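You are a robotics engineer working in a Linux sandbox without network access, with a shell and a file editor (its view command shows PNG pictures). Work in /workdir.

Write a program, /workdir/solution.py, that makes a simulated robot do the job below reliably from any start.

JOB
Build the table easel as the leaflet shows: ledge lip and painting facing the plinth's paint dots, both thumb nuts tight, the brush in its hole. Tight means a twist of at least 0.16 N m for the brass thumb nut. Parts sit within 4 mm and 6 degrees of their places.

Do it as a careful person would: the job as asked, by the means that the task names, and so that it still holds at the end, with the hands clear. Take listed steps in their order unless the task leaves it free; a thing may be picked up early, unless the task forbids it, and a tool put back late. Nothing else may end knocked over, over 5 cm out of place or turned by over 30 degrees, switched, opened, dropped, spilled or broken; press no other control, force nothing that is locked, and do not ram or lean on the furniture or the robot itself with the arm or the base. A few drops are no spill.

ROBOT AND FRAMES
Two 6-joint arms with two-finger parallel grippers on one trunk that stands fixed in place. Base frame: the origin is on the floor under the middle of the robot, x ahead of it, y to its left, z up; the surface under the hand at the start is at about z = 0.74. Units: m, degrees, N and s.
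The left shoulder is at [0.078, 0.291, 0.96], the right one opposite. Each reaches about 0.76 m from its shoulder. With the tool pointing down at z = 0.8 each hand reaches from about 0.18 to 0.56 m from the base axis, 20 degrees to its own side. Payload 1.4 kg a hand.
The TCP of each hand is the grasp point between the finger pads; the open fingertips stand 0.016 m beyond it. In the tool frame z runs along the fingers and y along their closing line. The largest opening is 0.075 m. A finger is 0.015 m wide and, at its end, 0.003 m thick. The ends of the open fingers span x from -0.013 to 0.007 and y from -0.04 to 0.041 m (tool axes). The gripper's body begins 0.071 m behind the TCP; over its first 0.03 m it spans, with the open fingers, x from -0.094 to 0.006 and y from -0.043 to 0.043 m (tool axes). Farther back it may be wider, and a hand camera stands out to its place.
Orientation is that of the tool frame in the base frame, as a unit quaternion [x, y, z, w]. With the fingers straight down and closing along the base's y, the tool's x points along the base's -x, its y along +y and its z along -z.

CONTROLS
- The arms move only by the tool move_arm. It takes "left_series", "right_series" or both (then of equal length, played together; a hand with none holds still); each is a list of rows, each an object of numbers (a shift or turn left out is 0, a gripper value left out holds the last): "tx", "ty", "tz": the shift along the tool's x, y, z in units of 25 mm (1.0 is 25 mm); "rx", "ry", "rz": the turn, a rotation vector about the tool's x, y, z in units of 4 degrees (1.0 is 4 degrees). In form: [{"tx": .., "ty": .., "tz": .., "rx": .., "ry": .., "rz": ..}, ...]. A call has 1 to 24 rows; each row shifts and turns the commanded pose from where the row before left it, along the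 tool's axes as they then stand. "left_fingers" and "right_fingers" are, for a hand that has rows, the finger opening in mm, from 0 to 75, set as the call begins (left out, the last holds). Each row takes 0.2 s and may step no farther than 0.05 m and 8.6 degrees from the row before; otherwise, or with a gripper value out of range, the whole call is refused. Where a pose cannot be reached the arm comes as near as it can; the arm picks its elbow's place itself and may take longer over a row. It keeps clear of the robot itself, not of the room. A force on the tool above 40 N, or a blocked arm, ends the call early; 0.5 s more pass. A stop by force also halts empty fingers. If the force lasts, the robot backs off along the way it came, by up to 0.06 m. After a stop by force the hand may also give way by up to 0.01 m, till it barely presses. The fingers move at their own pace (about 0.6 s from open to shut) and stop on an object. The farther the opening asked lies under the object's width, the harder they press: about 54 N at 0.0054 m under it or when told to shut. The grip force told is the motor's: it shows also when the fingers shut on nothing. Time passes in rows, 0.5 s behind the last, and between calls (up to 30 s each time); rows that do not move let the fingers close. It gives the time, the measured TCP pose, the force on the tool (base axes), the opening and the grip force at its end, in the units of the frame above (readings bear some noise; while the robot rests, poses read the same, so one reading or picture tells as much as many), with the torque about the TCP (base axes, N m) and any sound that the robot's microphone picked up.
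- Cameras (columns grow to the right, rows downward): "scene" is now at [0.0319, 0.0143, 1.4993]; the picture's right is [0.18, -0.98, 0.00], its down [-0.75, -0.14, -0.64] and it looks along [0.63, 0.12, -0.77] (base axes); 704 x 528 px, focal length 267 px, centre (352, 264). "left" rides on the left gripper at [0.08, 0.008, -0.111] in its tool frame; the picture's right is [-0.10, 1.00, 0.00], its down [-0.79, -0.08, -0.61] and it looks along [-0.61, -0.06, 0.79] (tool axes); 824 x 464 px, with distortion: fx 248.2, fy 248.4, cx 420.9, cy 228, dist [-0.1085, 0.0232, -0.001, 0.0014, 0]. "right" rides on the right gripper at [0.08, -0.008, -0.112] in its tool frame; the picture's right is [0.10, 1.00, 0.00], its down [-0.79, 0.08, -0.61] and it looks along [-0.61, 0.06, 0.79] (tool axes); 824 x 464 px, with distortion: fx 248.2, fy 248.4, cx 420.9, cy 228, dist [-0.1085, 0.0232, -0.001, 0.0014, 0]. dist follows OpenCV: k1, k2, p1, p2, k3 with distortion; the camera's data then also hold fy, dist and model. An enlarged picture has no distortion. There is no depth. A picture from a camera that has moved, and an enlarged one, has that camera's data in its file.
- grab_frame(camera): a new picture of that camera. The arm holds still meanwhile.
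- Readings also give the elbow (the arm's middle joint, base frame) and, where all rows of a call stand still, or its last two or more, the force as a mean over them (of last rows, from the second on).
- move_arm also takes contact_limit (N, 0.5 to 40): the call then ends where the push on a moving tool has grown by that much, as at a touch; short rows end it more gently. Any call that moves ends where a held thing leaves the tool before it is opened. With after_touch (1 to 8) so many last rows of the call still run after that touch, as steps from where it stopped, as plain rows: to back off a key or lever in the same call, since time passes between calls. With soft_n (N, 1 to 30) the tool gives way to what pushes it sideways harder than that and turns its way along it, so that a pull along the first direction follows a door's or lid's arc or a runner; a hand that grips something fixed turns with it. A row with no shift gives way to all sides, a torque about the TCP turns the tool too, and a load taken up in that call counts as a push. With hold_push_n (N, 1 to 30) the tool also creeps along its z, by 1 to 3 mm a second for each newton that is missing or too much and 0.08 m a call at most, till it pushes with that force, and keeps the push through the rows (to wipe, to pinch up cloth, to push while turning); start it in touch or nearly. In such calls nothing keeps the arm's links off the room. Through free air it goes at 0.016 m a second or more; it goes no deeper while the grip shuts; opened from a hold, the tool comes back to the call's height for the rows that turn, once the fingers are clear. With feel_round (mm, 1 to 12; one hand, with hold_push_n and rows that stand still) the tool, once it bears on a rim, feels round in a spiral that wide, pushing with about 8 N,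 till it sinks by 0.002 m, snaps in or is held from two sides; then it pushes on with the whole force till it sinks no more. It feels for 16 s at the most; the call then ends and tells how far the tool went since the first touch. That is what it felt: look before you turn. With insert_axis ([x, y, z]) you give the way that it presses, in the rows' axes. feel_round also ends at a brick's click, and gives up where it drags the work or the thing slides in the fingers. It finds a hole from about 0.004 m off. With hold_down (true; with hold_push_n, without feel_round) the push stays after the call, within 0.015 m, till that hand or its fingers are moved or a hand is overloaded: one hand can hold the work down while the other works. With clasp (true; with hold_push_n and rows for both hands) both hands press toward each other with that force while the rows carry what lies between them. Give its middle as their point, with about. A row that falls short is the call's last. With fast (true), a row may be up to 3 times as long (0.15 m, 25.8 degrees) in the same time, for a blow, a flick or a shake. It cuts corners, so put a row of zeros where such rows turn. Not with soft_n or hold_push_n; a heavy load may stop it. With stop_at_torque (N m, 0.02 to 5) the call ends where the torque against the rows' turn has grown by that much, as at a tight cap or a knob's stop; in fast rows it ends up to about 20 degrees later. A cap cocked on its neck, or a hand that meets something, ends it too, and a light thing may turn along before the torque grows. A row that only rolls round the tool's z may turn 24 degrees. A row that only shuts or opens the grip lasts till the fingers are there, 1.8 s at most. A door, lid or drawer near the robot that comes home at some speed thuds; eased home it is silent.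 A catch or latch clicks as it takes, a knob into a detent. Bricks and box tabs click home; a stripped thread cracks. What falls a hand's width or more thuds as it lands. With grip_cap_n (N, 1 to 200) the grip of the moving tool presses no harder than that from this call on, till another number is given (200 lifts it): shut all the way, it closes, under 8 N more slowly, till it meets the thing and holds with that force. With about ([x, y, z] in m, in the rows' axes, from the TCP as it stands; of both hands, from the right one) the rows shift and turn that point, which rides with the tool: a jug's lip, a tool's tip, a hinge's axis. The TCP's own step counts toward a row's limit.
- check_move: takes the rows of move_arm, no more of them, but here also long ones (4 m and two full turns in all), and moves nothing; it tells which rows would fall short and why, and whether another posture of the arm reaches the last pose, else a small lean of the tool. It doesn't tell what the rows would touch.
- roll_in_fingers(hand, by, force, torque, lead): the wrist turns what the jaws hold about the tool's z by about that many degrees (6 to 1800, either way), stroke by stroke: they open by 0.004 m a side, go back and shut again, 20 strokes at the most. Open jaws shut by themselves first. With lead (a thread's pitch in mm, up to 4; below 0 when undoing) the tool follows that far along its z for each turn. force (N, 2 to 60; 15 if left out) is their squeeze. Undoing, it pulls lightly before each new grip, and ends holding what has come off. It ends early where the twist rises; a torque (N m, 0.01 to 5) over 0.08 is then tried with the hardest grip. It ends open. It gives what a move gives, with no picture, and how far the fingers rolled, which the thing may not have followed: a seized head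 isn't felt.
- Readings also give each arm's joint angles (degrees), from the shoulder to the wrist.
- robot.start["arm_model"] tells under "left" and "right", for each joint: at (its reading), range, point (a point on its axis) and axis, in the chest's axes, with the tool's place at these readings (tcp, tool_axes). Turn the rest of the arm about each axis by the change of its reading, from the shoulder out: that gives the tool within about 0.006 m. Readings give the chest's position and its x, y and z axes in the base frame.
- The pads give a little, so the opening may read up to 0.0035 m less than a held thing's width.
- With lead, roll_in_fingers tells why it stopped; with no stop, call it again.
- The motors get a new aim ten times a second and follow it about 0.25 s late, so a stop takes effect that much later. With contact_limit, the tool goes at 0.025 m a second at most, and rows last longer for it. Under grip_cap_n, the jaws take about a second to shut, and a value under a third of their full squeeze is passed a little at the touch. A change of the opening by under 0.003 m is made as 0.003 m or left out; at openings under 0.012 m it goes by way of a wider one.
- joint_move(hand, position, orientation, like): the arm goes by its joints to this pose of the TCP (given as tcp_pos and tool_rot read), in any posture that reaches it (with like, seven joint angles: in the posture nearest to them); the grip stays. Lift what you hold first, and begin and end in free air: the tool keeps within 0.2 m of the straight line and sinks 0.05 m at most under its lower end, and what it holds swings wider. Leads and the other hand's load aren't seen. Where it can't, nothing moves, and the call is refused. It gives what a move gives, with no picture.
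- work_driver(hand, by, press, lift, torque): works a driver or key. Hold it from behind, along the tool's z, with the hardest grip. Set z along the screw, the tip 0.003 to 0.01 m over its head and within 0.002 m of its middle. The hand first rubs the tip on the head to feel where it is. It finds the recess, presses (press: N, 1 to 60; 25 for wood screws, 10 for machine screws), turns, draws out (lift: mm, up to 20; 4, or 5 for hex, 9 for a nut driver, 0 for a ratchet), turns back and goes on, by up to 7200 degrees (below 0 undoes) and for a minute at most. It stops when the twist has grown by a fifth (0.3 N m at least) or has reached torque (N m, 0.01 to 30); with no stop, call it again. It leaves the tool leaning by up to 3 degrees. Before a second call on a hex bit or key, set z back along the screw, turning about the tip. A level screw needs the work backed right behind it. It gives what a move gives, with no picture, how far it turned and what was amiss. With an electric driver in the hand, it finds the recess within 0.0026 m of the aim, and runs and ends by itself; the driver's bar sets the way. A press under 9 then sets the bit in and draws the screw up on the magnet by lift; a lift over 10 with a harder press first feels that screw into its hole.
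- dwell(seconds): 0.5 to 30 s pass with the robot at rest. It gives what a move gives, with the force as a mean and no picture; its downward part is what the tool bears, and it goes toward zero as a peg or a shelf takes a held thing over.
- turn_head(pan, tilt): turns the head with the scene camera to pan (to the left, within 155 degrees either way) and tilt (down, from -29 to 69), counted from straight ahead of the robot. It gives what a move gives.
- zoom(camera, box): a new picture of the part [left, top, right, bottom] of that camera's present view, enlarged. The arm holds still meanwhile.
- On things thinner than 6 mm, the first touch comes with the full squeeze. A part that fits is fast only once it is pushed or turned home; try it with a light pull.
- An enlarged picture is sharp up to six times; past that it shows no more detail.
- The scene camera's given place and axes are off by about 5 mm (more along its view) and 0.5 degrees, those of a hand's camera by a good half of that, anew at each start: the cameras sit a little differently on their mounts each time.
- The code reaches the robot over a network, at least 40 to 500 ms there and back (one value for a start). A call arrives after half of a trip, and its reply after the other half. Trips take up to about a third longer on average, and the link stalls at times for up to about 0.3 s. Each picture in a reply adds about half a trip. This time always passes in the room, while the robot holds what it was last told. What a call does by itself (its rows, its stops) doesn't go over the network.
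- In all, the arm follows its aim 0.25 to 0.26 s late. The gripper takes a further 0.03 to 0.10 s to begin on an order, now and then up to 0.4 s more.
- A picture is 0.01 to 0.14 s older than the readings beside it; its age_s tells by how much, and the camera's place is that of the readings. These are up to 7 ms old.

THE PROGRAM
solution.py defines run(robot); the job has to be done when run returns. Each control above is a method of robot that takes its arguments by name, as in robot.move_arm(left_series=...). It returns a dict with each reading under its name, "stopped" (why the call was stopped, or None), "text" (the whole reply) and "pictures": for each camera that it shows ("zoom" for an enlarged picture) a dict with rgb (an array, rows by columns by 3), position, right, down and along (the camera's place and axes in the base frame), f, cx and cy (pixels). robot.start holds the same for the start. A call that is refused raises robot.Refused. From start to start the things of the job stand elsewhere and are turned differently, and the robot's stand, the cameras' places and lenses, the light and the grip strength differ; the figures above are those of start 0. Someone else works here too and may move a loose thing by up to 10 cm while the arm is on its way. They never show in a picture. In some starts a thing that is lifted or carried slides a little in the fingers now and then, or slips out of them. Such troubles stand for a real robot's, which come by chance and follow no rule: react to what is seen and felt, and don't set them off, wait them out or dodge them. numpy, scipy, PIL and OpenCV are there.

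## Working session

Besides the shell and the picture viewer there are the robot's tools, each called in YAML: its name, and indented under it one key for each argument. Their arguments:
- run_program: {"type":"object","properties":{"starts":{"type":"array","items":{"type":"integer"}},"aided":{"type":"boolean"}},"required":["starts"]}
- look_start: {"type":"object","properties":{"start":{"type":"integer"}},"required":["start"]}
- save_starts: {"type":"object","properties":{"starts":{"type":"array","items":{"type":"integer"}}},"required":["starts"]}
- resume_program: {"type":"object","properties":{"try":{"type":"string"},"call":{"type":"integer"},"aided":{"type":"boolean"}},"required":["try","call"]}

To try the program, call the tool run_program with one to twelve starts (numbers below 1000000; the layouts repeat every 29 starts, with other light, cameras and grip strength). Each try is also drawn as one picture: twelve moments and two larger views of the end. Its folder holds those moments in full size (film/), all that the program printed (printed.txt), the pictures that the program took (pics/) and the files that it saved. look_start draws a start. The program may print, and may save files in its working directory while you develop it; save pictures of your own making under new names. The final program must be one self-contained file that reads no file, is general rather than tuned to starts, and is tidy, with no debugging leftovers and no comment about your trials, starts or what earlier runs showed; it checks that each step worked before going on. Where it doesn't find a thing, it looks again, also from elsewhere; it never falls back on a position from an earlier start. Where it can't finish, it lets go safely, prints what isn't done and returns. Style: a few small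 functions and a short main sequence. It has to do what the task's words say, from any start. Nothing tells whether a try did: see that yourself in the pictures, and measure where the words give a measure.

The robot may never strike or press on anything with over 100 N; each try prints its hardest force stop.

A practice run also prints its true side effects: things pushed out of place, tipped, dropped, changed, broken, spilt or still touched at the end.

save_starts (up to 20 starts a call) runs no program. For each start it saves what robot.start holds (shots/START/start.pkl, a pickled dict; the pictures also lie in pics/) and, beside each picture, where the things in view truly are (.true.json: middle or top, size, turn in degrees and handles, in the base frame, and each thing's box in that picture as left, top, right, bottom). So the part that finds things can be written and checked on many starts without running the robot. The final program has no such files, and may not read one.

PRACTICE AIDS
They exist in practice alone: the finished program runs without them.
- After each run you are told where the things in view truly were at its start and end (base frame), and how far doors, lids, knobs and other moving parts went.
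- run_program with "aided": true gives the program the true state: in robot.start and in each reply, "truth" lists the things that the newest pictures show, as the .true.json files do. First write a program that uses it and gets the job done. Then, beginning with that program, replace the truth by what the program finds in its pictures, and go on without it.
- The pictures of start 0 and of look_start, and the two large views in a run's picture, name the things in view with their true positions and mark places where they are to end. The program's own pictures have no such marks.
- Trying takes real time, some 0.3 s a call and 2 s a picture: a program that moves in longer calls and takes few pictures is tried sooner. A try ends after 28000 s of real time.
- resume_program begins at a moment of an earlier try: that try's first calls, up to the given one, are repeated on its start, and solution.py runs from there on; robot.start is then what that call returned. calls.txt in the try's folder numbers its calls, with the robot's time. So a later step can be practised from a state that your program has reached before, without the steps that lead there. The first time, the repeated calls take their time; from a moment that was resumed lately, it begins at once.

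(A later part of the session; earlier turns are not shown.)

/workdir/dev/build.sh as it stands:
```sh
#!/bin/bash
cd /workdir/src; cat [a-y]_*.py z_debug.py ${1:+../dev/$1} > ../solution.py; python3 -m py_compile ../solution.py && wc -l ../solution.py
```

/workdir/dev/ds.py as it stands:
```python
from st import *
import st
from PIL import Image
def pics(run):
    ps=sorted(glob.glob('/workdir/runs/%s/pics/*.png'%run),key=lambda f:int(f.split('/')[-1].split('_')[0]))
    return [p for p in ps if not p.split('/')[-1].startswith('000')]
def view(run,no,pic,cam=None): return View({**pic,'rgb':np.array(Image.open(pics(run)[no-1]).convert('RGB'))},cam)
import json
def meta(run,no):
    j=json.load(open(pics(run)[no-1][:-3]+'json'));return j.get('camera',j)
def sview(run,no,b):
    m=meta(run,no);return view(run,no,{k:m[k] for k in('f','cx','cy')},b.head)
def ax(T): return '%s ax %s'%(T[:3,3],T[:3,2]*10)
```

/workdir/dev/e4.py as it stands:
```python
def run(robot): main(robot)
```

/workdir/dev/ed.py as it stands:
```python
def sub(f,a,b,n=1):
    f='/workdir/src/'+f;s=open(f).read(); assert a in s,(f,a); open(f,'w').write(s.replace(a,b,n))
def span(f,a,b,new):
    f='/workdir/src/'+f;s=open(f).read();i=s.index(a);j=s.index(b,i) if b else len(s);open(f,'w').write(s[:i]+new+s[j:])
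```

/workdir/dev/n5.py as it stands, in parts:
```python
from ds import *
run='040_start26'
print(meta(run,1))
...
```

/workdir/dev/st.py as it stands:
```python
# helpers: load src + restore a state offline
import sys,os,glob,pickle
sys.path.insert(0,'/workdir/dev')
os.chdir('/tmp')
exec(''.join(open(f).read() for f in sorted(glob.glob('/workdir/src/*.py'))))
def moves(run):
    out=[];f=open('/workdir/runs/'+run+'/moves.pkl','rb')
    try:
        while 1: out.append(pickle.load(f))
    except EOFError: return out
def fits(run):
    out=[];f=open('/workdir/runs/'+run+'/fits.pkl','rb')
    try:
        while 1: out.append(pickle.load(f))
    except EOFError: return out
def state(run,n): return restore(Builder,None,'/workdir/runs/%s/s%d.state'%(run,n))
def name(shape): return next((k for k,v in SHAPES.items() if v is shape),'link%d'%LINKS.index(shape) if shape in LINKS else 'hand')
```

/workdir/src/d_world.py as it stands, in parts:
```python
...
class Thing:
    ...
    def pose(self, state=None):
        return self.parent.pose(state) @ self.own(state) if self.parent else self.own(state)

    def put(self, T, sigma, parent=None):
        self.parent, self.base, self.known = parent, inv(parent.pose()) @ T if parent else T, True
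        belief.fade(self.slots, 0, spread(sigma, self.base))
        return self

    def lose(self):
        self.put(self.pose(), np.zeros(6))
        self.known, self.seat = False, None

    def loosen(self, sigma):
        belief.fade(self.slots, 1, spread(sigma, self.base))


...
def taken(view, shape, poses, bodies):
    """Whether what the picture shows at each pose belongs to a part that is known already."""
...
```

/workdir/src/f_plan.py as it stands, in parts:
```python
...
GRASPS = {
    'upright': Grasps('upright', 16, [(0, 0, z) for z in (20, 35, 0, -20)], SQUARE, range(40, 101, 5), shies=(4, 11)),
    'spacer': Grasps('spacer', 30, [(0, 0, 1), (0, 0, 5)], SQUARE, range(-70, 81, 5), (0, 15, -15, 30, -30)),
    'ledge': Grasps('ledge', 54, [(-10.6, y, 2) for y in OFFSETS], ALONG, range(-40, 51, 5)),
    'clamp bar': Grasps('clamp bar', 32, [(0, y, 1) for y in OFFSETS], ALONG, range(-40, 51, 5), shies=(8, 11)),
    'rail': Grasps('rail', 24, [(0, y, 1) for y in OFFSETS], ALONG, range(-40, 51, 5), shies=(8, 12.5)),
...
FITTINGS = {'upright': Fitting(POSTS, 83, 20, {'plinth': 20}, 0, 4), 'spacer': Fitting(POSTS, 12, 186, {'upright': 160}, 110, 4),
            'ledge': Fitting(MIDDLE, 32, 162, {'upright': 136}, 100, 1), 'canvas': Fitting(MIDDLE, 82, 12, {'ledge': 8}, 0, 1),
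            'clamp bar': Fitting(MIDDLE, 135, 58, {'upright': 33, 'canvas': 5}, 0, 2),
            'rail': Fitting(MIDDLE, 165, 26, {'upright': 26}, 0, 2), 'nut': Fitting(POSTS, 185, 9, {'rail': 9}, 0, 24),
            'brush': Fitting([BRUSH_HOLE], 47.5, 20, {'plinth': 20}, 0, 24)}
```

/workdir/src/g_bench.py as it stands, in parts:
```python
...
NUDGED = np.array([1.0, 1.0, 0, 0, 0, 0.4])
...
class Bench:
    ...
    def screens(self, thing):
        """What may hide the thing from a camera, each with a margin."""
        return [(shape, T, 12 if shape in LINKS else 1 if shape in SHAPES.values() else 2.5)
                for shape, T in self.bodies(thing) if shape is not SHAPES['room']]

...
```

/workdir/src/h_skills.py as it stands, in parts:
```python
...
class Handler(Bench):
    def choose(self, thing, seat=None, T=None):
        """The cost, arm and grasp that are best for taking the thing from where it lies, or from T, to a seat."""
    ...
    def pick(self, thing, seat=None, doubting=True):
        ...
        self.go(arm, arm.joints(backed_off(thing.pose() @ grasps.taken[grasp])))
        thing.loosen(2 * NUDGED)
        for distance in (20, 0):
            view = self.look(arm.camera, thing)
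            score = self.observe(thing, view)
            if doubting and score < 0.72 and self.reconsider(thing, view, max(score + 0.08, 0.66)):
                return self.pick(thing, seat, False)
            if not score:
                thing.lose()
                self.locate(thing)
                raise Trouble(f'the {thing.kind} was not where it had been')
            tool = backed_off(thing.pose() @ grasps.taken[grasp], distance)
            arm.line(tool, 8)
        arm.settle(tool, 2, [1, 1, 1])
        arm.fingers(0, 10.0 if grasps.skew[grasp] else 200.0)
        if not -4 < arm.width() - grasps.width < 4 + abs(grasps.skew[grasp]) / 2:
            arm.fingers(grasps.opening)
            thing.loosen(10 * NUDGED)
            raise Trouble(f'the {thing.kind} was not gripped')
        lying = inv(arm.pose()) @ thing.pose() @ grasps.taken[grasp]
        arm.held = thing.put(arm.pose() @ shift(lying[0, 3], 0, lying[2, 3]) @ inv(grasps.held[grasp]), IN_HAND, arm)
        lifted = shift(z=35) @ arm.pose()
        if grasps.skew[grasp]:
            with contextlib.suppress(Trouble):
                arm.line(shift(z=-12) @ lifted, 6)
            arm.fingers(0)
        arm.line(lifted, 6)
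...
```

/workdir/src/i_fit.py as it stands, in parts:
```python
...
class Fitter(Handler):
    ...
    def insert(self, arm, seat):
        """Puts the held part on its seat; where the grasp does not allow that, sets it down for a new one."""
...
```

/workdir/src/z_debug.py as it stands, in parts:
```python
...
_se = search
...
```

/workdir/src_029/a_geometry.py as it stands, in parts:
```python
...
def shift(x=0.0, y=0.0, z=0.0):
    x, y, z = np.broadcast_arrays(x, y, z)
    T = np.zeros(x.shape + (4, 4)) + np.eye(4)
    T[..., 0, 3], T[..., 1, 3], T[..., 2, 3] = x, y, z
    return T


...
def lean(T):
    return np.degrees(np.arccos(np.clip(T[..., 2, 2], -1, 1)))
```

```bash
cd /workdir; cat > /tmp/e.py <<'EOF'
import sys; sys.path.insert(0,'/workdir/dev')
from ed import *
sub('h_skills.py', """            thing.loosen(10 * NUDGED)
""", """            thing.lose()
""")
EOF
python3 /tmp/e.py; cd dev; cat > n8.py <<'EOF'
from ds import *
run='040_start26'
b=state(run,12);nuts=[t for t in b.parts if t.kind=='nut'];nut=[t for t in nuts if not t.known][0]
b.plinth.put(shift(352,44,766),np.zeros(6))
st._se(nut,[sview(run,265,b)],(586,-398),60,b.screens(nut),0.3)
for t in nuts:
    for seat in FITTINGS['nut'].seats+[None]:
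        c,a,g=b.choose(t,seat);G=GRASPS['nut'];print(t.pose()[:3,3],None if seat is None else seat[1,3],'%.1f'%c,a.name,'tilt in nut %d'%(180-lean(G.held[g])),'tool tilt %d'%(180-lean(t.pose()@G.taken[g])),(t.pose()@G.taken[g])[:3,2]*10)
EOF
export OMP_NUM_THREADS=1 OPENBLAS_NUM_THREADS=1; python3 n8.py; grep -n "choose\|PICKED\|SETDOWN\|SEATED\|STROKES" ../runs/040_start26/log.txt | tail -22 | cut -c1-130
```

```text
[719.5 -300.8 748.0] 85.0 inf left tilt in nut 70 tool tilt 69 [-2.6 -9.0 -3.5]
[719.5 -300.8 748.0] -85.0 inf left tilt in nut 70 tool tilt 69 [-2.6 -9.0 -3.5]
[719.5 -300.8 748.0] None inf left tilt in nut 70 tool tilt 69 [-2.6 -9.0 -3.5]
[585.3 -395.8 754.6] 85.0 2.6 right tilt in nut 70 tool tilt 22 [1.5 3.5 -9.2]
[585.3 -395.8 754.6] -85.0 2.8 right tilt in nut 70 tool tilt 22 [1.5 3.5 -9.2]
[585.3 -395.8 754.6] None 56.4 right tilt in nut 70 tool tilt 22 [1.5 3.5 -9.2]
747:[664 1128s]   choose nut [545.6 425.7 752.1] -85.0 2.5 left tilt 63 skew 0
838:[753 1287s]   choose nut [719.6 -300.8 748.0] 85.0 inf left tilt 70 skew 0
839:[753 1287s]   choose nut [719.6 -300.8 748.0] -85.0 inf left tilt 70 skew 0
840:[753 1287s]   choose nut [769.0 -45.0 751.7] 85.0 inf left tilt 70 skew 0
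841:[753 1287s]   choose nut [769.0 -45.0 751.7] -85.0 inf left tilt 70 skew 0
842:[753 1287s]   choose nut [719.6 -300.8 748.0] -85.0 inf left tilt 70 skew 0
843:[753 1287s]   choose nut [719.6 -300.8 748.0] None inf left tilt 70 skew 0
844:[753 1287s]   choose nut [719.6 -300.8 748.0] None 1.5 right tilt 49 skew 0
845:[753 1287s]   choose brush [622.8 -312.7 815.6] None 31.7 right tilt 70 skew 0
846:[753 1287s]   choose brush [622.8 -312.7 815.6] None 31.7 right tilt 70 skew 0
851:[764 1309s] PICKED brush right w 9.9 [-5.3 1.3 8.9]
853:[770 1326s] SETDOWN brush [433.5 81.3 745.8 62.4 68.7 -42.6]
854:[770 1326s]   choose nut [719.6 -300.7 748.0] -85.0 1.5 right tilt 49 skew 0
859:[781 1343s] PICKED nut right w 26.9 [0.1 10.2 8.3]
860:[781 1343s] PICKED nut right w 26.9 [0.1 10.2 8.3]
905:[816 1392s] SEATED nut [27.0 -81.9 184.2] [2.4 -2.8 -0.8 0.3 0.2 -0.0]
907:[817 1392s] STROKES left 13 [37.5 -127.5]
944:[929 1670s] SEATED nut [24.9 -84.6 177.7] [0.4 -0.0 -7.3 0.3 -0.2 -134.7]
946:[929 1670s]   choose nut [768.4 -44.2 751.7] 85.0 inf left tilt 70 skew 0
947:[929 1670s]   choose nut [768.4 -44.2 751.7] None inf left tilt 70 skew 0
1025:[1012 1826s]   choose nut [495.6 433.7 759.7] 85.0 0.9 left tilt 49 skew 0
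1164:[1148 2071s]   choose nut [500.6 430.5 759.7] 85.0 0.9 left tilt 49 skew 0
```

```bash
cd /workdir; dev/build.sh e4.py; cd dev; export OMP_NUM_THREADS=1 OPENBLAS_NUM_THREADS=1; timeout 300 python3 mock.py 21 2>&1 | tail -5 | cut -c1-400
```

```text
1964 ../solution.py
The easel is built.
21 [475.  -5.]  sp:L0.0 down(294,447) nu:L0.2 down(350,449) up:R0.8 up:R0.8 sp:L1.9 sp:R2.7 le:L2.3 ca:L2.7 cl:L0.2 ra:L0.2 nu:L0.2 [l 13 165] nu:R1.8 [r 13 165] br:R0.3 | 783s cpu 43
```

```bash
cd /workdir; ls; wc -l src/*.py; tail -5 solution.py; ls runs | tail -5
```

```text
__pycache__
dev
pics
runs
shots
solution.py
src
src_029
start0
    92 src/a_geometry.py
   180 src/b_shapes.py
   175 src/c_vision.py
   228 src/d_world.py
   231 src/e_arm.py
   160 src/f_plan.py
   213 src/g_bench.py
   196 src/h_skills.py
   176 src/i_fit.py
   183 src/j_job.py
   129 src/z_debug.py
  1963 total
    for t, d in zip(b.things, S['things']): t.parent = None if d[3] is None else b.arms[d[3] == 'right'] if isinstance(d[3], str) else b.things[d[3]]; vars(t).update(d[4])
    b.plinth, b.parts = b.things[0], b.things[2:2 + len(PARTS)]
    b.room = next(t for t in b.things if t.kind == 'room'); belief.table_front = b.room.pose()[0, 3] - 235; b.fast = [b.things[i] for i in S['fast']]
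    return b
def run(robot): main(robot)
040_start24
040_start25
040_start26
040_start27
040_start28
```

run_program:
  starts: [55,84,49,47,48,122,123,124,118,42,50,57]

```text
start 55: the program ran to its end; ended at 1948 s after 1084 calls; force stops 0; side effects: none; picture: runs/042_start55/film.png
truly, at the start (base frame, m): easel upright middle [0.425, -0.258, 0.764], turned -88.0 degrees; square spacer middle [0.406, -0.039, 0.752], turned 179.0 degrees; easel upright middle [0.485, -0.258, 0.764], turned -88.0 degrees; square spacer middle [0.537, -0.297, 0.76], turned 150.0 degrees; easel ledge middle [0.409, 0.345, 0.766], turned -90.0 degrees; painted canvas middle [0.636, 0.345, 0.798], turned -90.0 degrees; grooved clamp bar middle [0.49, 0.345, 0.764], turned -90.0 degrees; top rail middle [0.56, 0.345, 0.761], turned -90.0 degrees; chubby brush middle [0.625, -0.315, 0.815], turned -90.0 degrees; brass thumb nut middle [0.586, -0.398, 0.754], turned -176.0 degrees; brass thumb nut middle [0.72, -0.304, 0.747], turned -136.0 degrees; easel plinth middle [0.525, 0.045, 0.753], turned -90.0 degrees; ledge board middle [0.505, 0.345, 0.751], turned -90.0 degrees; upright board middle [0.505, -0.255, 0.755], turned -90.0 degrees
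truly, at the end (base frame, m): easel upright middle [0.384, 0.146, 0.849], turned 7.0 degrees; square spacer middle [0.384, 0.146, 0.778], turned -172.0 degrees; easel upright middle [0.41, -0.022, 0.849], turned 8.0 degrees; square spacer middle [0.41, -0.022, 0.778], turned -171.0 degrees; easel ledge middle [0.386, 0.06, 0.8], turned -81.0 degrees; painted canvas middle [0.398, 0.063, 0.848], turned -81.0 degrees; grooved clamp bar middle [0.397, 0.062, 0.901], turned 99.0 degrees; top rail middle [0.397, 0.061, 0.931], turned 99.0 degrees; chubby brush middle [0.341, -0.033, 0.813], turned -63.0 degrees; brass thumb nut middle [0.384, 0.146, 0.943], turned 139.0 degrees; brass thumb nut middle [0.41, -0.022, 0.943], turned 143.0 degrees; upright board middle [0.528, -0.277, 0.755], turned -96.0 degrees
The easel is built.
3 troubles

start 84: the program ran to its end; ended at 1434 s after 802 calls; force stops 0; side effects: none; picture: runs/042_start84/film.png
truly, at the start (base frame, m): easel upright middle [0.425, -0.258, 0.764], turned -88.0 degrees; square spacer middle [0.406, -0.039, 0.752], turned 179.0 degrees; easel upright middle [0.485, -0.258, 0.764], turned -88.0 degrees; square spacer middle [0.537, -0.297, 0.76], turned 150.0 degrees; easel ledge middle [0.409, 0.345, 0.766], turned -90.0 degrees; painted canvas middle [0.636, 0.345, 0.798], turned -90.0 degrees; grooved clamp bar middle [0.49, 0.345, 0.764], turned -90.0 degrees; top rail middle [0.56, 0.345, 0.761], turned -90.0 degrees; chubby brush middle [0.625, -0.315, 0.815], turned -90.0 degrees; brass thumb nut middle [0.586, -0.398, 0.754], turned -176.0 degrees; brass thumb nut middle [0.72, -0.304, 0.747], turned -136.0 degrees; ledge board middle [0.505, 0.345, 0.751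], turned -90.0 degrees; upright board middle [0.505, -0.255, 0.755], turned -90.0 degrees
truly, at the end (base frame, m): easel upright middle [0.38, 0.124, 0.849], turned -3.0 degrees; square spacer middle [0.38, 0.124, 0.778], turned -92.0 degrees; easel upright middle [0.375, -0.046, 0.849], turned -3.0 degrees; square spacer middle [0.375, -0.046, 0.778], turned 178.0 degrees; easel ledge middle [0.367, 0.039, 0.8], turned -92.0 degrees; painted canvas middle [0.377, 0.039, 0.848], turned -91.0 degrees; grooved clamp bar middle [0.377, 0.039, 0.901], turned 88.0 degrees; top rail middle [0.378, 0.039, 0.931], turned 89.0 degrees; chubby brush middle [0.305, -0.044, 0.813], turned 38.0 degrees; brass thumb nut middle [0.38, 0.123, 0.943], turned 62.0 degrees; brass thumb nut middle [0.375, -0.046, 0.943], turned 61.0 degrees; upright board middle [0.506, -0.254, 0.755], turned -90.0 degrees
The easel is built.
1 troubles

start 49: the program ran to its end; ended at 1343 s after 743 calls; force stops 0; side effects: none; picture: runs/042_start49/film.png
truly, at the start (base frame, m): easel upright middle [0.275, -0.158, 0.764], turned -120.0 degrees; square spacer middle [0.202, 0.084, 0.752], turned -44.0 degrees; easel upright middle [0.335, -0.158, 0.764], turned -120.0 degrees; square spacer middle [0.383, -0.175, 0.76], turned 1.0 degrees; easel ledge middle [0.259, 0.442, 0.766], turned -85.0 degrees; painted canvas middle [0.486, 0.461, 0.798], turned -85.0 degrees; grooved clamp bar middle [0.34, 0.449, 0.764], turned -85.0 degrees; top rail middle [0.41, 0.455, 0.761], turned -85.0 degrees; chubby brush middle [0.475, -0.215, 0.815], turned -90.0 degrees; brass thumb nut middle [0.513, -0.078, 0.755], turned 21.0 degrees; brass thumb nut middle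 [0.574, -0.157, 0.747], turned 25.0 degrees; easel plinth middle [0.375, 0.145, 0.753], turned -90.0 degrees; upright board middle [0.355, -0.155, 0.755], turned -90.0 degrees; ledge board middle [0.355, 0.45, 0.751], turned -85.0 degrees; easel leaflet middle [0.673, 0.166, 0.873], turned -84.0 degrees
truly, at the end (base frame, m): easel upright middle [0.4, 0.23, 0.849], turned -2.0 degrees; easel upright middle [0.4, 0.06, 0.849], turned -1.0 degrees; easel ledge middle [0.389, 0.145, 0.8], turned -90.0 degrees; painted canvas middle [0.4, 0.145, 0.848], turned -91.0 degrees; grooved clamp bar middle [0.4, 0.145, 0.901], turned -90.0 degrees; top rail middle [0.4, 0.146, 0.931], turned -90.0 degrees; chubby brush middle [0.33, 0.06, 0.813], turned 78.0 degrees; brass thumb nut middle [0.4, 0.23, 0.943], turned -119.0 degrees; brass thumb nut middle [0.4, 0.06, 0.943], turned 131.0 degrees; ledge board middle [0.355, 0.45, 0.751], turned -85.0 degrees; upright board middle [0.355, -0.155, 0.755], turned -90.0 degrees
The easel is built.
1 troubles

start 47: the program ran to its end; ended at 1429 s after 808 calls; force stops 0; side effects: none; picture: runs/042_start47/film.png
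truly, at the start (base frame, m): easel upright middle [0.275, -0.208, 0.764], turned -93.0 degrees; square spacer middle [0.348, -0.062, 0.756], turned -112.0 degrees; easel upright middle [0.335, -0.214, 0.764], turned -93.0 degrees; square spacer middle [0.387, -0.213, 0.76], turned 9.0 degrees; easel ledge middle [0.258, 0.384, 0.766], turned 98.0 degrees; painted canvas middle [0.486, 0.395, 0.798], turned -90.0 degrees; grooved clamp bar middle [0.34, 0.395, 0.764], turned -90.0 degrees; top rail middle [0.41, 0.395, 0.761], turned -90.0 degrees; chubby brush middle [0.469, -0.284, 0.815], turned -95.0 degrees; brass thumb nut middle [0.218, -0.022, 0.747], turned 80.0 degrees; brass thumb nut middle [0.573, -0.213, 0.747], turned 56.0 degrees; easel plinth middle [0.375, 0.095, 0.753], turned -90.0 degrees; upright board middle [0.355, -0.213, 0.755], turned -95.0 degrees; ledge board middle [0.355, 0.395, 0.751], turned -90.0 degrees; easel leaflet middle [0.694, 0.101, 0.873], turned -94.0 degrees
truly, at the end (base frame, m): easel upright middle [0.4, 0.01, 0.849], turned -2.0 degrees; easel upright middle [0.4, 0.18, 0.849], turned -1.0 degrees; easel ledge middle [0.389, 0.095, 0.8], turned -90.0 degrees; painted canvas middle [0.399, 0.094, 0.848], turned -90.0 degrees; grooved clamp bar middle [0.4, 0.095, 0.901], turned 90.0 degrees; top rail middle [0.4, 0.096, 0.931], turned 90.0 degrees; chubby brush middle [0.33, 0.01, 0.813], turned -10.0 degrees; brass thumb nut middle [0.4, 0.18, 0.943], turned -53.0 degrees; brass thumb nut middle [0.4, 0.01, 0.943], turned 65.0 degrees; ledge board middle [0.355, 0.395, 0.751], turned -90.0 degrees; upright board middle [0.355, -0.213, 0.755], turned -95.0 degrees
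The easel is built.
1 troubles

start 48: the program ran to its end; ended at 1348 s after 769 calls; force stops 0; side effects: none; picture: runs/042_start48/film.png
truly, at the start (base frame, m): easel upright middle [0.275, -0.258, 0.764], turned -113.0 degrees; square spacer middle [0.189, 0.117, 0.752], turned 76.0 degrees; easel upright middle [0.335, -0.258, 0.764], turned -113.0 degrees; square spacer middle [0.405, -0.275, 0.76], turned -90.0 degrees; easel ledge middle [0.257, 0.37, 0.766], turned -94.0 degrees; painted canvas middle [0.483, 0.354, 0.798], turned -94.0 degrees; grooved clamp bar middle [0.337, 0.364, 0.764], turned -94.0 degrees; top rail middle [0.407, 0.359, 0.761], turned -94.0 degrees; chubby brush middle [0.475, -0.315, 0.815], turned -90.0 degrees; brass thumb nut middle [0.524, -0.356, 0.749], turned -57.0 degrees; brass thumb nut middle [0.571, -0.29, 0.747], turned 21.0 degrees; ledge board middle [0.352, 0.363, 0.751], turned -94.0 degrees; upright board middle [0.355, -0.255, 0.755], turned -90.0 degrees
truly, at the end (base frame, m): easel upright middle [0.4, 0.13, 0.849], turned -2.0 degrees; easel upright middle [0.4, -0.04, 0.849], turned -2.0 degrees; easel ledge middle [0.389, 0.045, 0.8], turned -90.0 degrees; painted canvas middle [0.4, 0.044, 0.848], turned -91.0 degrees; grooved clamp bar middle [0.4, 0.045, 0.901], turned 90.0 degrees; top rail middle [0.4, 0.045, 0.931], turned 90.0 degrees; chubby brush middle [0.33, -0.04, 0.813], turned 45.0 degrees; brass thumb nut middle [0.4, -0.04, 0.943], turned -122.0 degrees; brass thumb nut middle [0.4, 0.13, 0.943], turned -148.0 degrees; upright board middle [0.355, -0.255, 0.755], turned -90.0 degrees; ledge board middle [0.352, 0.363, 0.751], turned -94.0 degrees
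The easel is built.
1 troubles

start 122: the program ran to its end; ended at 1337 s after 752 calls; force stops 0; side effects: none; picture: runs/042_start122/film.png
truly, at the start (base frame, m): easel upright middle [0.325, -0.208, 0.764], turned -101.0 degrees; square spacer middle [0.623, -0.35, 0.752], turned 97.0 degrees; easel upright middle [0.385, -0.208, 0.764], turned -101.0 degrees; square spacer middle [0.429, -0.21, 0.76], turned 51.0 degrees; easel ledge middle [0.299, 0.382, 0.766], turned -94.0 degrees; painted canvas middle [0.526, 0.366, 0.798], turned -94.0 degrees; grooved clamp bar middle [0.367, 0.389, 0.764], turned 85.0 degrees; top rail middle [0.45, 0.371, 0.761], turned -94.0 degrees; chubby brush middle [0.525, -0.265, 0.815], turned -90.0 degrees; brass thumb nut middle [0.554, -0.031, 0.747], turned 63.0 degrees; brass thumb nut middle [0.572, -0.283, 0.752], turned -97.0 degrees; easel plinth middle [0.425, 0.095, 0.753], turned -90.0 degrees; upright board middle [0.405, -0.205, 0.755], turned -90.0 degrees; ledge board middle [0.395, 0.375, 0.751], turned -94.0 degrees
truly, at the end (base frame, m): easel upright middle [0.375, 0.012, 0.849], turned -2.0 degrees; easel upright middle [0.375, 0.182, 0.849], turned -2.0 degrees; easel ledge middle [0.364, 0.097, 0.8], turned -90.0 degrees; painted canvas middle [0.375, 0.096, 0.848], turned -90.0 degrees; grooved clamp bar middle [0.375, 0.097, 0.901], turned -90.0 degrees; top rail middle [0.374, 0.098, 0.931], turned 90.0 degrees; chubby brush middle [0.304, 0.011, 0.813], turned 70.0 degrees; brass thumb nut middle [0.375, 0.012, 0.943], turned -174.0 degrees; brass thumb nut middle [0.375, 0.182, 0.943], turned 154.0 degrees; ledge board middle [0.395, 0.375, 0.751],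 turned -94.0 degrees; upright board middle [0.405, -0.205, 0.755], turned -90.0 degrees
The easel is built.
1 troubles

start 123: the program ran to its end; ended at 1565 s after 826 calls; force stops 0; side effects: none; picture: runs/042_start123/film.png
truly, at the start (base frame, m): easel upright middle [0.425, -0.208, 0.764], turned -105.0 degrees; square spacer middle [0.339, -0.014, 0.752], turned 54.0 degrees; easel upright middle [0.485, -0.208, 0.764], turned -105.0 degrees; square spacer middle [0.55, -0.19, 0.76], turned 132.0 degrees; easel ledge middle [0.4, 0.444, 0.766], turned -102.0 degrees; painted canvas middle [0.634, 0.378, 0.798], turned -92.0 degrees; grooved clamp bar middle [0.488, 0.383, 0.764], turned -92.0 degrees; top rail middle [0.558, 0.381, 0.761], turned -92.0 degrees; chubby brush middle [0.625, -0.265, 0.815], turned -90.0 degrees; brass thumb nut middle [0.506, -0.066, 0.749], turned 67.0 degrees; brass thumb nut middle [0.674, -0.282, 0.749], turned -78.0 degrees; ledge board middle [0.503, 0.382, 0.751], turned -92.0 degrees; upright board middle [0.505, -0.205, 0.755], turned -90.0 degrees
truly, at the end (base frame, m): easel upright middle [0.382, 0.01, 0.849], turned -2.0 degrees; easel upright middle [0.382, 0.18, 0.849], turned -1.0 degrees; easel ledge middle [0.372, 0.096, 0.8], turned -90.0 degrees; painted canvas middle [0.383, 0.096, 0.848], turned -90.0 degrees; grooved clamp bar middle [0.382, 0.096, 0.901], turned 90.0 degrees; top rail middle [0.382, 0.094, 0.931], turned 90.0 degrees; chubby brush middle [0.312, 0.011, 0.813], turned -103.0 degrees; brass thumb nut middle [0.382, 0.18, 0.943], turned 4.0 degrees; brass thumb nut middle [0.382, 0.01, 0.943], turned 144.0 degrees; ledge board middle [0.505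, 0.405, 0.751], turned -102.0 degrees
The easel is built.
0 troubles

start 124: the program ran to its end; ended at 1607 s after 830 calls; force stops 0; side effects: none; picture: runs/042_start124/film.png
truly, at the start (base frame, m): easel upright middle [0.375, -0.308, 0.764], turned -95.0 degrees; square spacer middle [0.747, -0.324, 0.752], turned 150.0 degrees; easel upright middle [0.435, -0.308, 0.764], turned -95.0 degrees; square spacer middle [0.505, -0.325, 0.76], turned -90.0 degrees; easel ledge middle [0.355, 0.312, 0.766], turned -102.0 degrees; painted canvas middle [0.577, 0.264, 0.798], turned -102.0 degrees; grooved clamp bar middle [0.446, 0.322, 0.764], turned 70.0 degrees; top rail middle [0.503, 0.28, 0.761], turned -102.0 degrees; chubby brush middle [0.575, -0.365, 0.815], turned -90.0 degrees; brass thumb nut middle [0.547, -0.169, 0.752], turned 171.0 degrees; brass thumb nut middle [0.667, -0.345, 0.747], turned 128.0 degrees; ledge board middle [0.449, 0.292, 0.751], turned -102.0 degrees; upright board middle [0.455, -0.305, 0.755], turned -90.0 degrees
truly, at the end (base frame, m): easel upright middle [0.377, -0.09, 0.849], turned -1.0 degrees; square spacer middle [0.376, 0.08, 0.778], turned -180.0 degrees; easel upright middle [0.376, 0.079, 0.849], turned 0.0 degrees; square spacer middle [0.377, -0.091, 0.778], turned 90.0 degrees; easel ledge middle [0.366, -0.006, 0.8], turned -90.0 degrees; painted canvas middle [0.376, -0.006, 0.848], turned -89.0 degrees; grooved clamp bar middle [0.377, -0.005, 0.901], turned -90.0 degrees; top rail middle [0.377, -0.005, 0.931], turned -89.0 degrees; chubby brush middle [0.308, -0.091, 0.813], turned 72.0 degrees; brass thumb nut middle [0.376, 0.079, 0.943], turned -102.0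 degrees; brass thumb nut middle [0.377, -0.09, 0.943], turned 5.0 degrees; upright board middle [0.455, -0.305, 0.755], turned -90.0 degrees
The easel is built.
2 troubles

start 118: the program ran to its end; ended at 1442 s after 774 calls; force stops 0; side effects: none; picture: runs/042_start118/film.png
truly, at the start (base frame, m): easel upright middle [0.332, -0.239, 0.764], turned -111.0 degrees; square spacer middle [0.256, -0.261, 0.76], turned 0.0 degrees; easel upright middle [0.392, -0.234, 0.764], turned -111.0 degrees; square spacer middle [0.435, -0.259, 0.76], turned -177.0 degrees; easel ledge middle [0.306, 0.421, 0.766], turned -93.0 degrees; painted canvas middle [0.533, 0.41, 0.798], turned -93.0 degrees; grooved clamp bar middle [0.387, 0.417, 0.764], turned -93.0 degrees; top rail middle [0.457, 0.414, 0.761], turned -93.0 degrees; chubby brush middle [0.536, -0.278, 0.815], turned -85.0 degrees; brass thumb nut middle [0.764, -0.216, 0.747], turned -43.0 degrees; brass thumb nut middle [0.529, -0.198, 0.755], turned -85.0 degrees; easel plinth middle [0.425, 0.095, 0.753], turned -90.0 degrees; upright board middle [0.412, -0.229, 0.755], turned -85.0 degrees; ledge board middle [0.402, 0.416, 0.751], turned -93.0 degrees
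truly, at the end (base frame, m): easel upright middle [0.373, 0.179, 0.849], turned -2.0 degrees; square spacer middle [0.373, 0.179, 0.778], turned 0.0 degrees; easel upright middle [0.372, 0.009, 0.849], turned 88.0 degrees; square spacer middle [0.372, 0.009, 0.778], turned -90.0 degrees; easel ledge middle [0.362, 0.094, 0.8], turned -90.0 degrees; painted canvas middle [0.373, 0.095, 0.848], turned -90.0 degrees; grooved clamp bar middle [0.373, 0.094, 0.901], turned 90.0 degrees; top rail middle [0.372, 0.093, 0.931], turned 90.0 degrees; chubby brush middle [0.302, 0.009, 0.813], turned 89.0 degrees; brass thumb nut middle [0.373, 0.179, 0.943], turned -130.0 degrees; brass thumb nut middle [0.372, 0.009, 0.943], turned 72.0 degrees; ledge board middle [0.402, 0.416, 0.751], turned -93.0 degrees; upright board middle [0.412, -0.229, 0.755], turned -85.0 degrees
The easel is built.
1 troubles

start 42: the program ran to its end; ended at 1728 s after 749 calls; force stops 0; side effects: none; picture: runs/042_start42/film.png
truly, at the start (base frame, m): easel upright middle [0.425, -0.258, 0.764], turned -128.0 degrees; square spacer middle [0.547, -0.116, 0.758], turned -101.0 degrees; easel upright middle [0.485, -0.258, 0.764], turned -128.0 degrees; square spacer middle [0.537, -0.292, 0.76], turned -161.0 degrees; easel ledge middle [0.398, 0.353, 0.766], turned -94.0 degrees; painted canvas middle [0.625, 0.336, 0.798], turned -94.0 degrees; grooved clamp bar middle [0.482, 0.331, 0.764], turned 76.0 degrees; top rail middle [0.549, 0.342, 0.761], turned -94.0 degrees; chubby brush middle [0.625, -0.315, 0.815], turned -90.0 degrees; brass thumb nut middle [0.662, -0.144, 0.755], turned -52.0 degrees; brass thumb nut middle [0.642, -0.225, 0.755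], turned 158.0 degrees; ledge board middle [0.494, 0.346, 0.751], turned -94.0 degrees; upright board middle [0.505, -0.255, 0.755], turned -90.0 degrees
truly, at the end (base frame, m): easel upright middle [0.382, 0.13, 0.849], turned -2.0 degrees; easel upright middle [0.379, -0.04, 0.849], turned -2.0 degrees; easel ledge middle [0.37, 0.045, 0.8], turned -91.0 degrees; painted canvas middle [0.381, 0.046, 0.848], turned -91.0 degrees; grooved clamp bar middle [0.381, 0.045, 0.901], turned -91.0 degrees; top rail middle [0.38, 0.045, 0.931], turned 89.0 degrees; chubby brush middle [0.31, -0.039, 0.813], turned 39.0 degrees; brass thumb nut middle [0.382, 0.129, 0.943], turned 145.0 degrees; brass thumb nut middle [0.379, -0.04, 0.943], turned 0.0 degrees; upright board middle [0.505, -0.255, 0.755], turned -90.0 degrees
The easel is built.
1 troubles

start 50: the program ran to its end; ended at 1542 s after 792 calls; force stops 0; side effects: none; picture: runs/042_start50/film.png
truly, at the start (base frame, m): easel upright middle [0.375, -0.308, 0.764], turned -96.0 degrees; square spacer middle [0.299, -0.129, 0.752], turned -146.0 degrees; easel upright middle [0.435, -0.308, 0.764], turned -96.0 degrees; square spacer middle [0.498, -0.26, 0.76], turned 150.0 degrees; easel ledge middle [0.352, 0.277, 0.766], turned -90.0 degrees; painted canvas middle [0.579, 0.277, 0.798], turned -90.0 degrees; grooved clamp bar middle [0.433, 0.277, 0.764], turned -90.0 degrees; top rail middle [0.503, 0.277, 0.761], turned -90.0 degrees; chubby brush middle [0.575, -0.365, 0.815], turned -90.0 degrees; brass thumb nut middle [0.333, -0.062, 0.747], turned -166.0 degrees; brass thumb nut middle [0.622, -0.284, 0.751], turned -80.0 degrees; upright board middle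 [0.455, -0.305, 0.755], turned -90.0 degrees; easel plinth middle [0.475, -0.005, 0.753], turned -90.0 degrees; ledge board middle [0.448, 0.277, 0.751], turned -90.0 degrees
truly, at the end (base frame, m): easel upright middle [0.376, 0.08, 0.849], turned -1.0 degrees; square spacer middle [0.376, 0.08, 0.778], turned 90.0 degrees; easel upright middle [0.377, -0.09, 0.849], turned -1.0 degrees; square spacer middle [0.377, -0.09, 0.778], turned -179.0 degrees; easel ledge middle [0.366, -0.005, 0.8], turned -90.0 degrees; painted canvas middle [0.377, -0.005, 0.848], turned -90.0 degrees; grooved clamp bar middle [0.377, -0.005, 0.901], turned 90.0 degrees; top rail middle [0.377, -0.006, 0.931], turned 91.0 degrees; chubby brush middle [0.307, -0.091, 0.813], turned 44.0 degrees; brass thumb nut middle [0.376, 0.08, 0.943], turned 69.0 degrees; brass thumb nut middle [0.377, -0.09, 0.943], turned 143.0 degrees; upright board middle [0.455, -0.305, 0.755], turned -90.0 degrees
The easel is built.
1 troubles

start 57: the program ran to its end; ended at 1485 s after 801 calls; force stops 0; side effects: none; picture: runs/042_start57/film.png
truly, at the start (base frame, m): easel upright middle [0.378, -0.322, 0.764], turned -136.0 degrees; square spacer middle [0.291, -0.234, 0.758], turned 71.0 degrees; easel upright middle [0.438, -0.323, 0.764], turned -136.0 degrees; square spacer middle [0.509, -0.359, 0.76], turned -90.0 degrees; easel ledge middle [0.348, 0.304, 0.766], turned -92.0 degrees; painted canvas middle [0.575, 0.297, 0.798], turned -92.0 degrees; grooved clamp bar middle [0.429, 0.302, 0.764], turned -92.0 degrees; top rail middle [0.499, 0.3, 0.761], turned -92.0 degrees; chubby brush middle [0.577, -0.38, 0.815], turned -90.0 degrees;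 brass thumb nut middle [0.608, -0.242, 0.755], turned -46.0 degrees; brass thumb nut middle [0.591, -0.331, 0.755], turned 74.0 degrees; ledge board middle [0.444, 0.301, 0.751], turned -92.0 degrees; upright board middle [0.458, -0.32, 0.755], turned -90.0 degrees
truly, at the end (base frame, m): easel upright middle [0.39, 0.081, 0.849], turned -3.0 degrees; square spacer middle [0.386, -0.089, 0.778], turned -2.0 degrees; easel upright middle [0.386, -0.089, 0.849], turned -2.0 degrees; square spacer middle [0.39, 0.081, 0.778], turned -91.0 degrees; easel ledge middle [0.377, -0.004, 0.8], turned -91.0 degrees; painted canvas middle [0.388, -0.003, 0.848], turned -91.0 degrees; grooved clamp bar middle [0.388, -0.004, 0.901], turned 88.0 degrees; top rail middle [0.388, -0.005, 0.931], turned -91.0 degrees; chubby brush middle [0.316, -0.088, 0.813], turned 56.0 degrees; brass thumb nut middle [0.39, 0.081, 0.943], turned -164.0 degrees; brass thumb nut middle [0.386, -0.089, 0.943], turned 93.0 degrees; upright board middle [0.458, -0.319, 0.755], turned -90.0 degrees
The easel is built.
0 troubles
```

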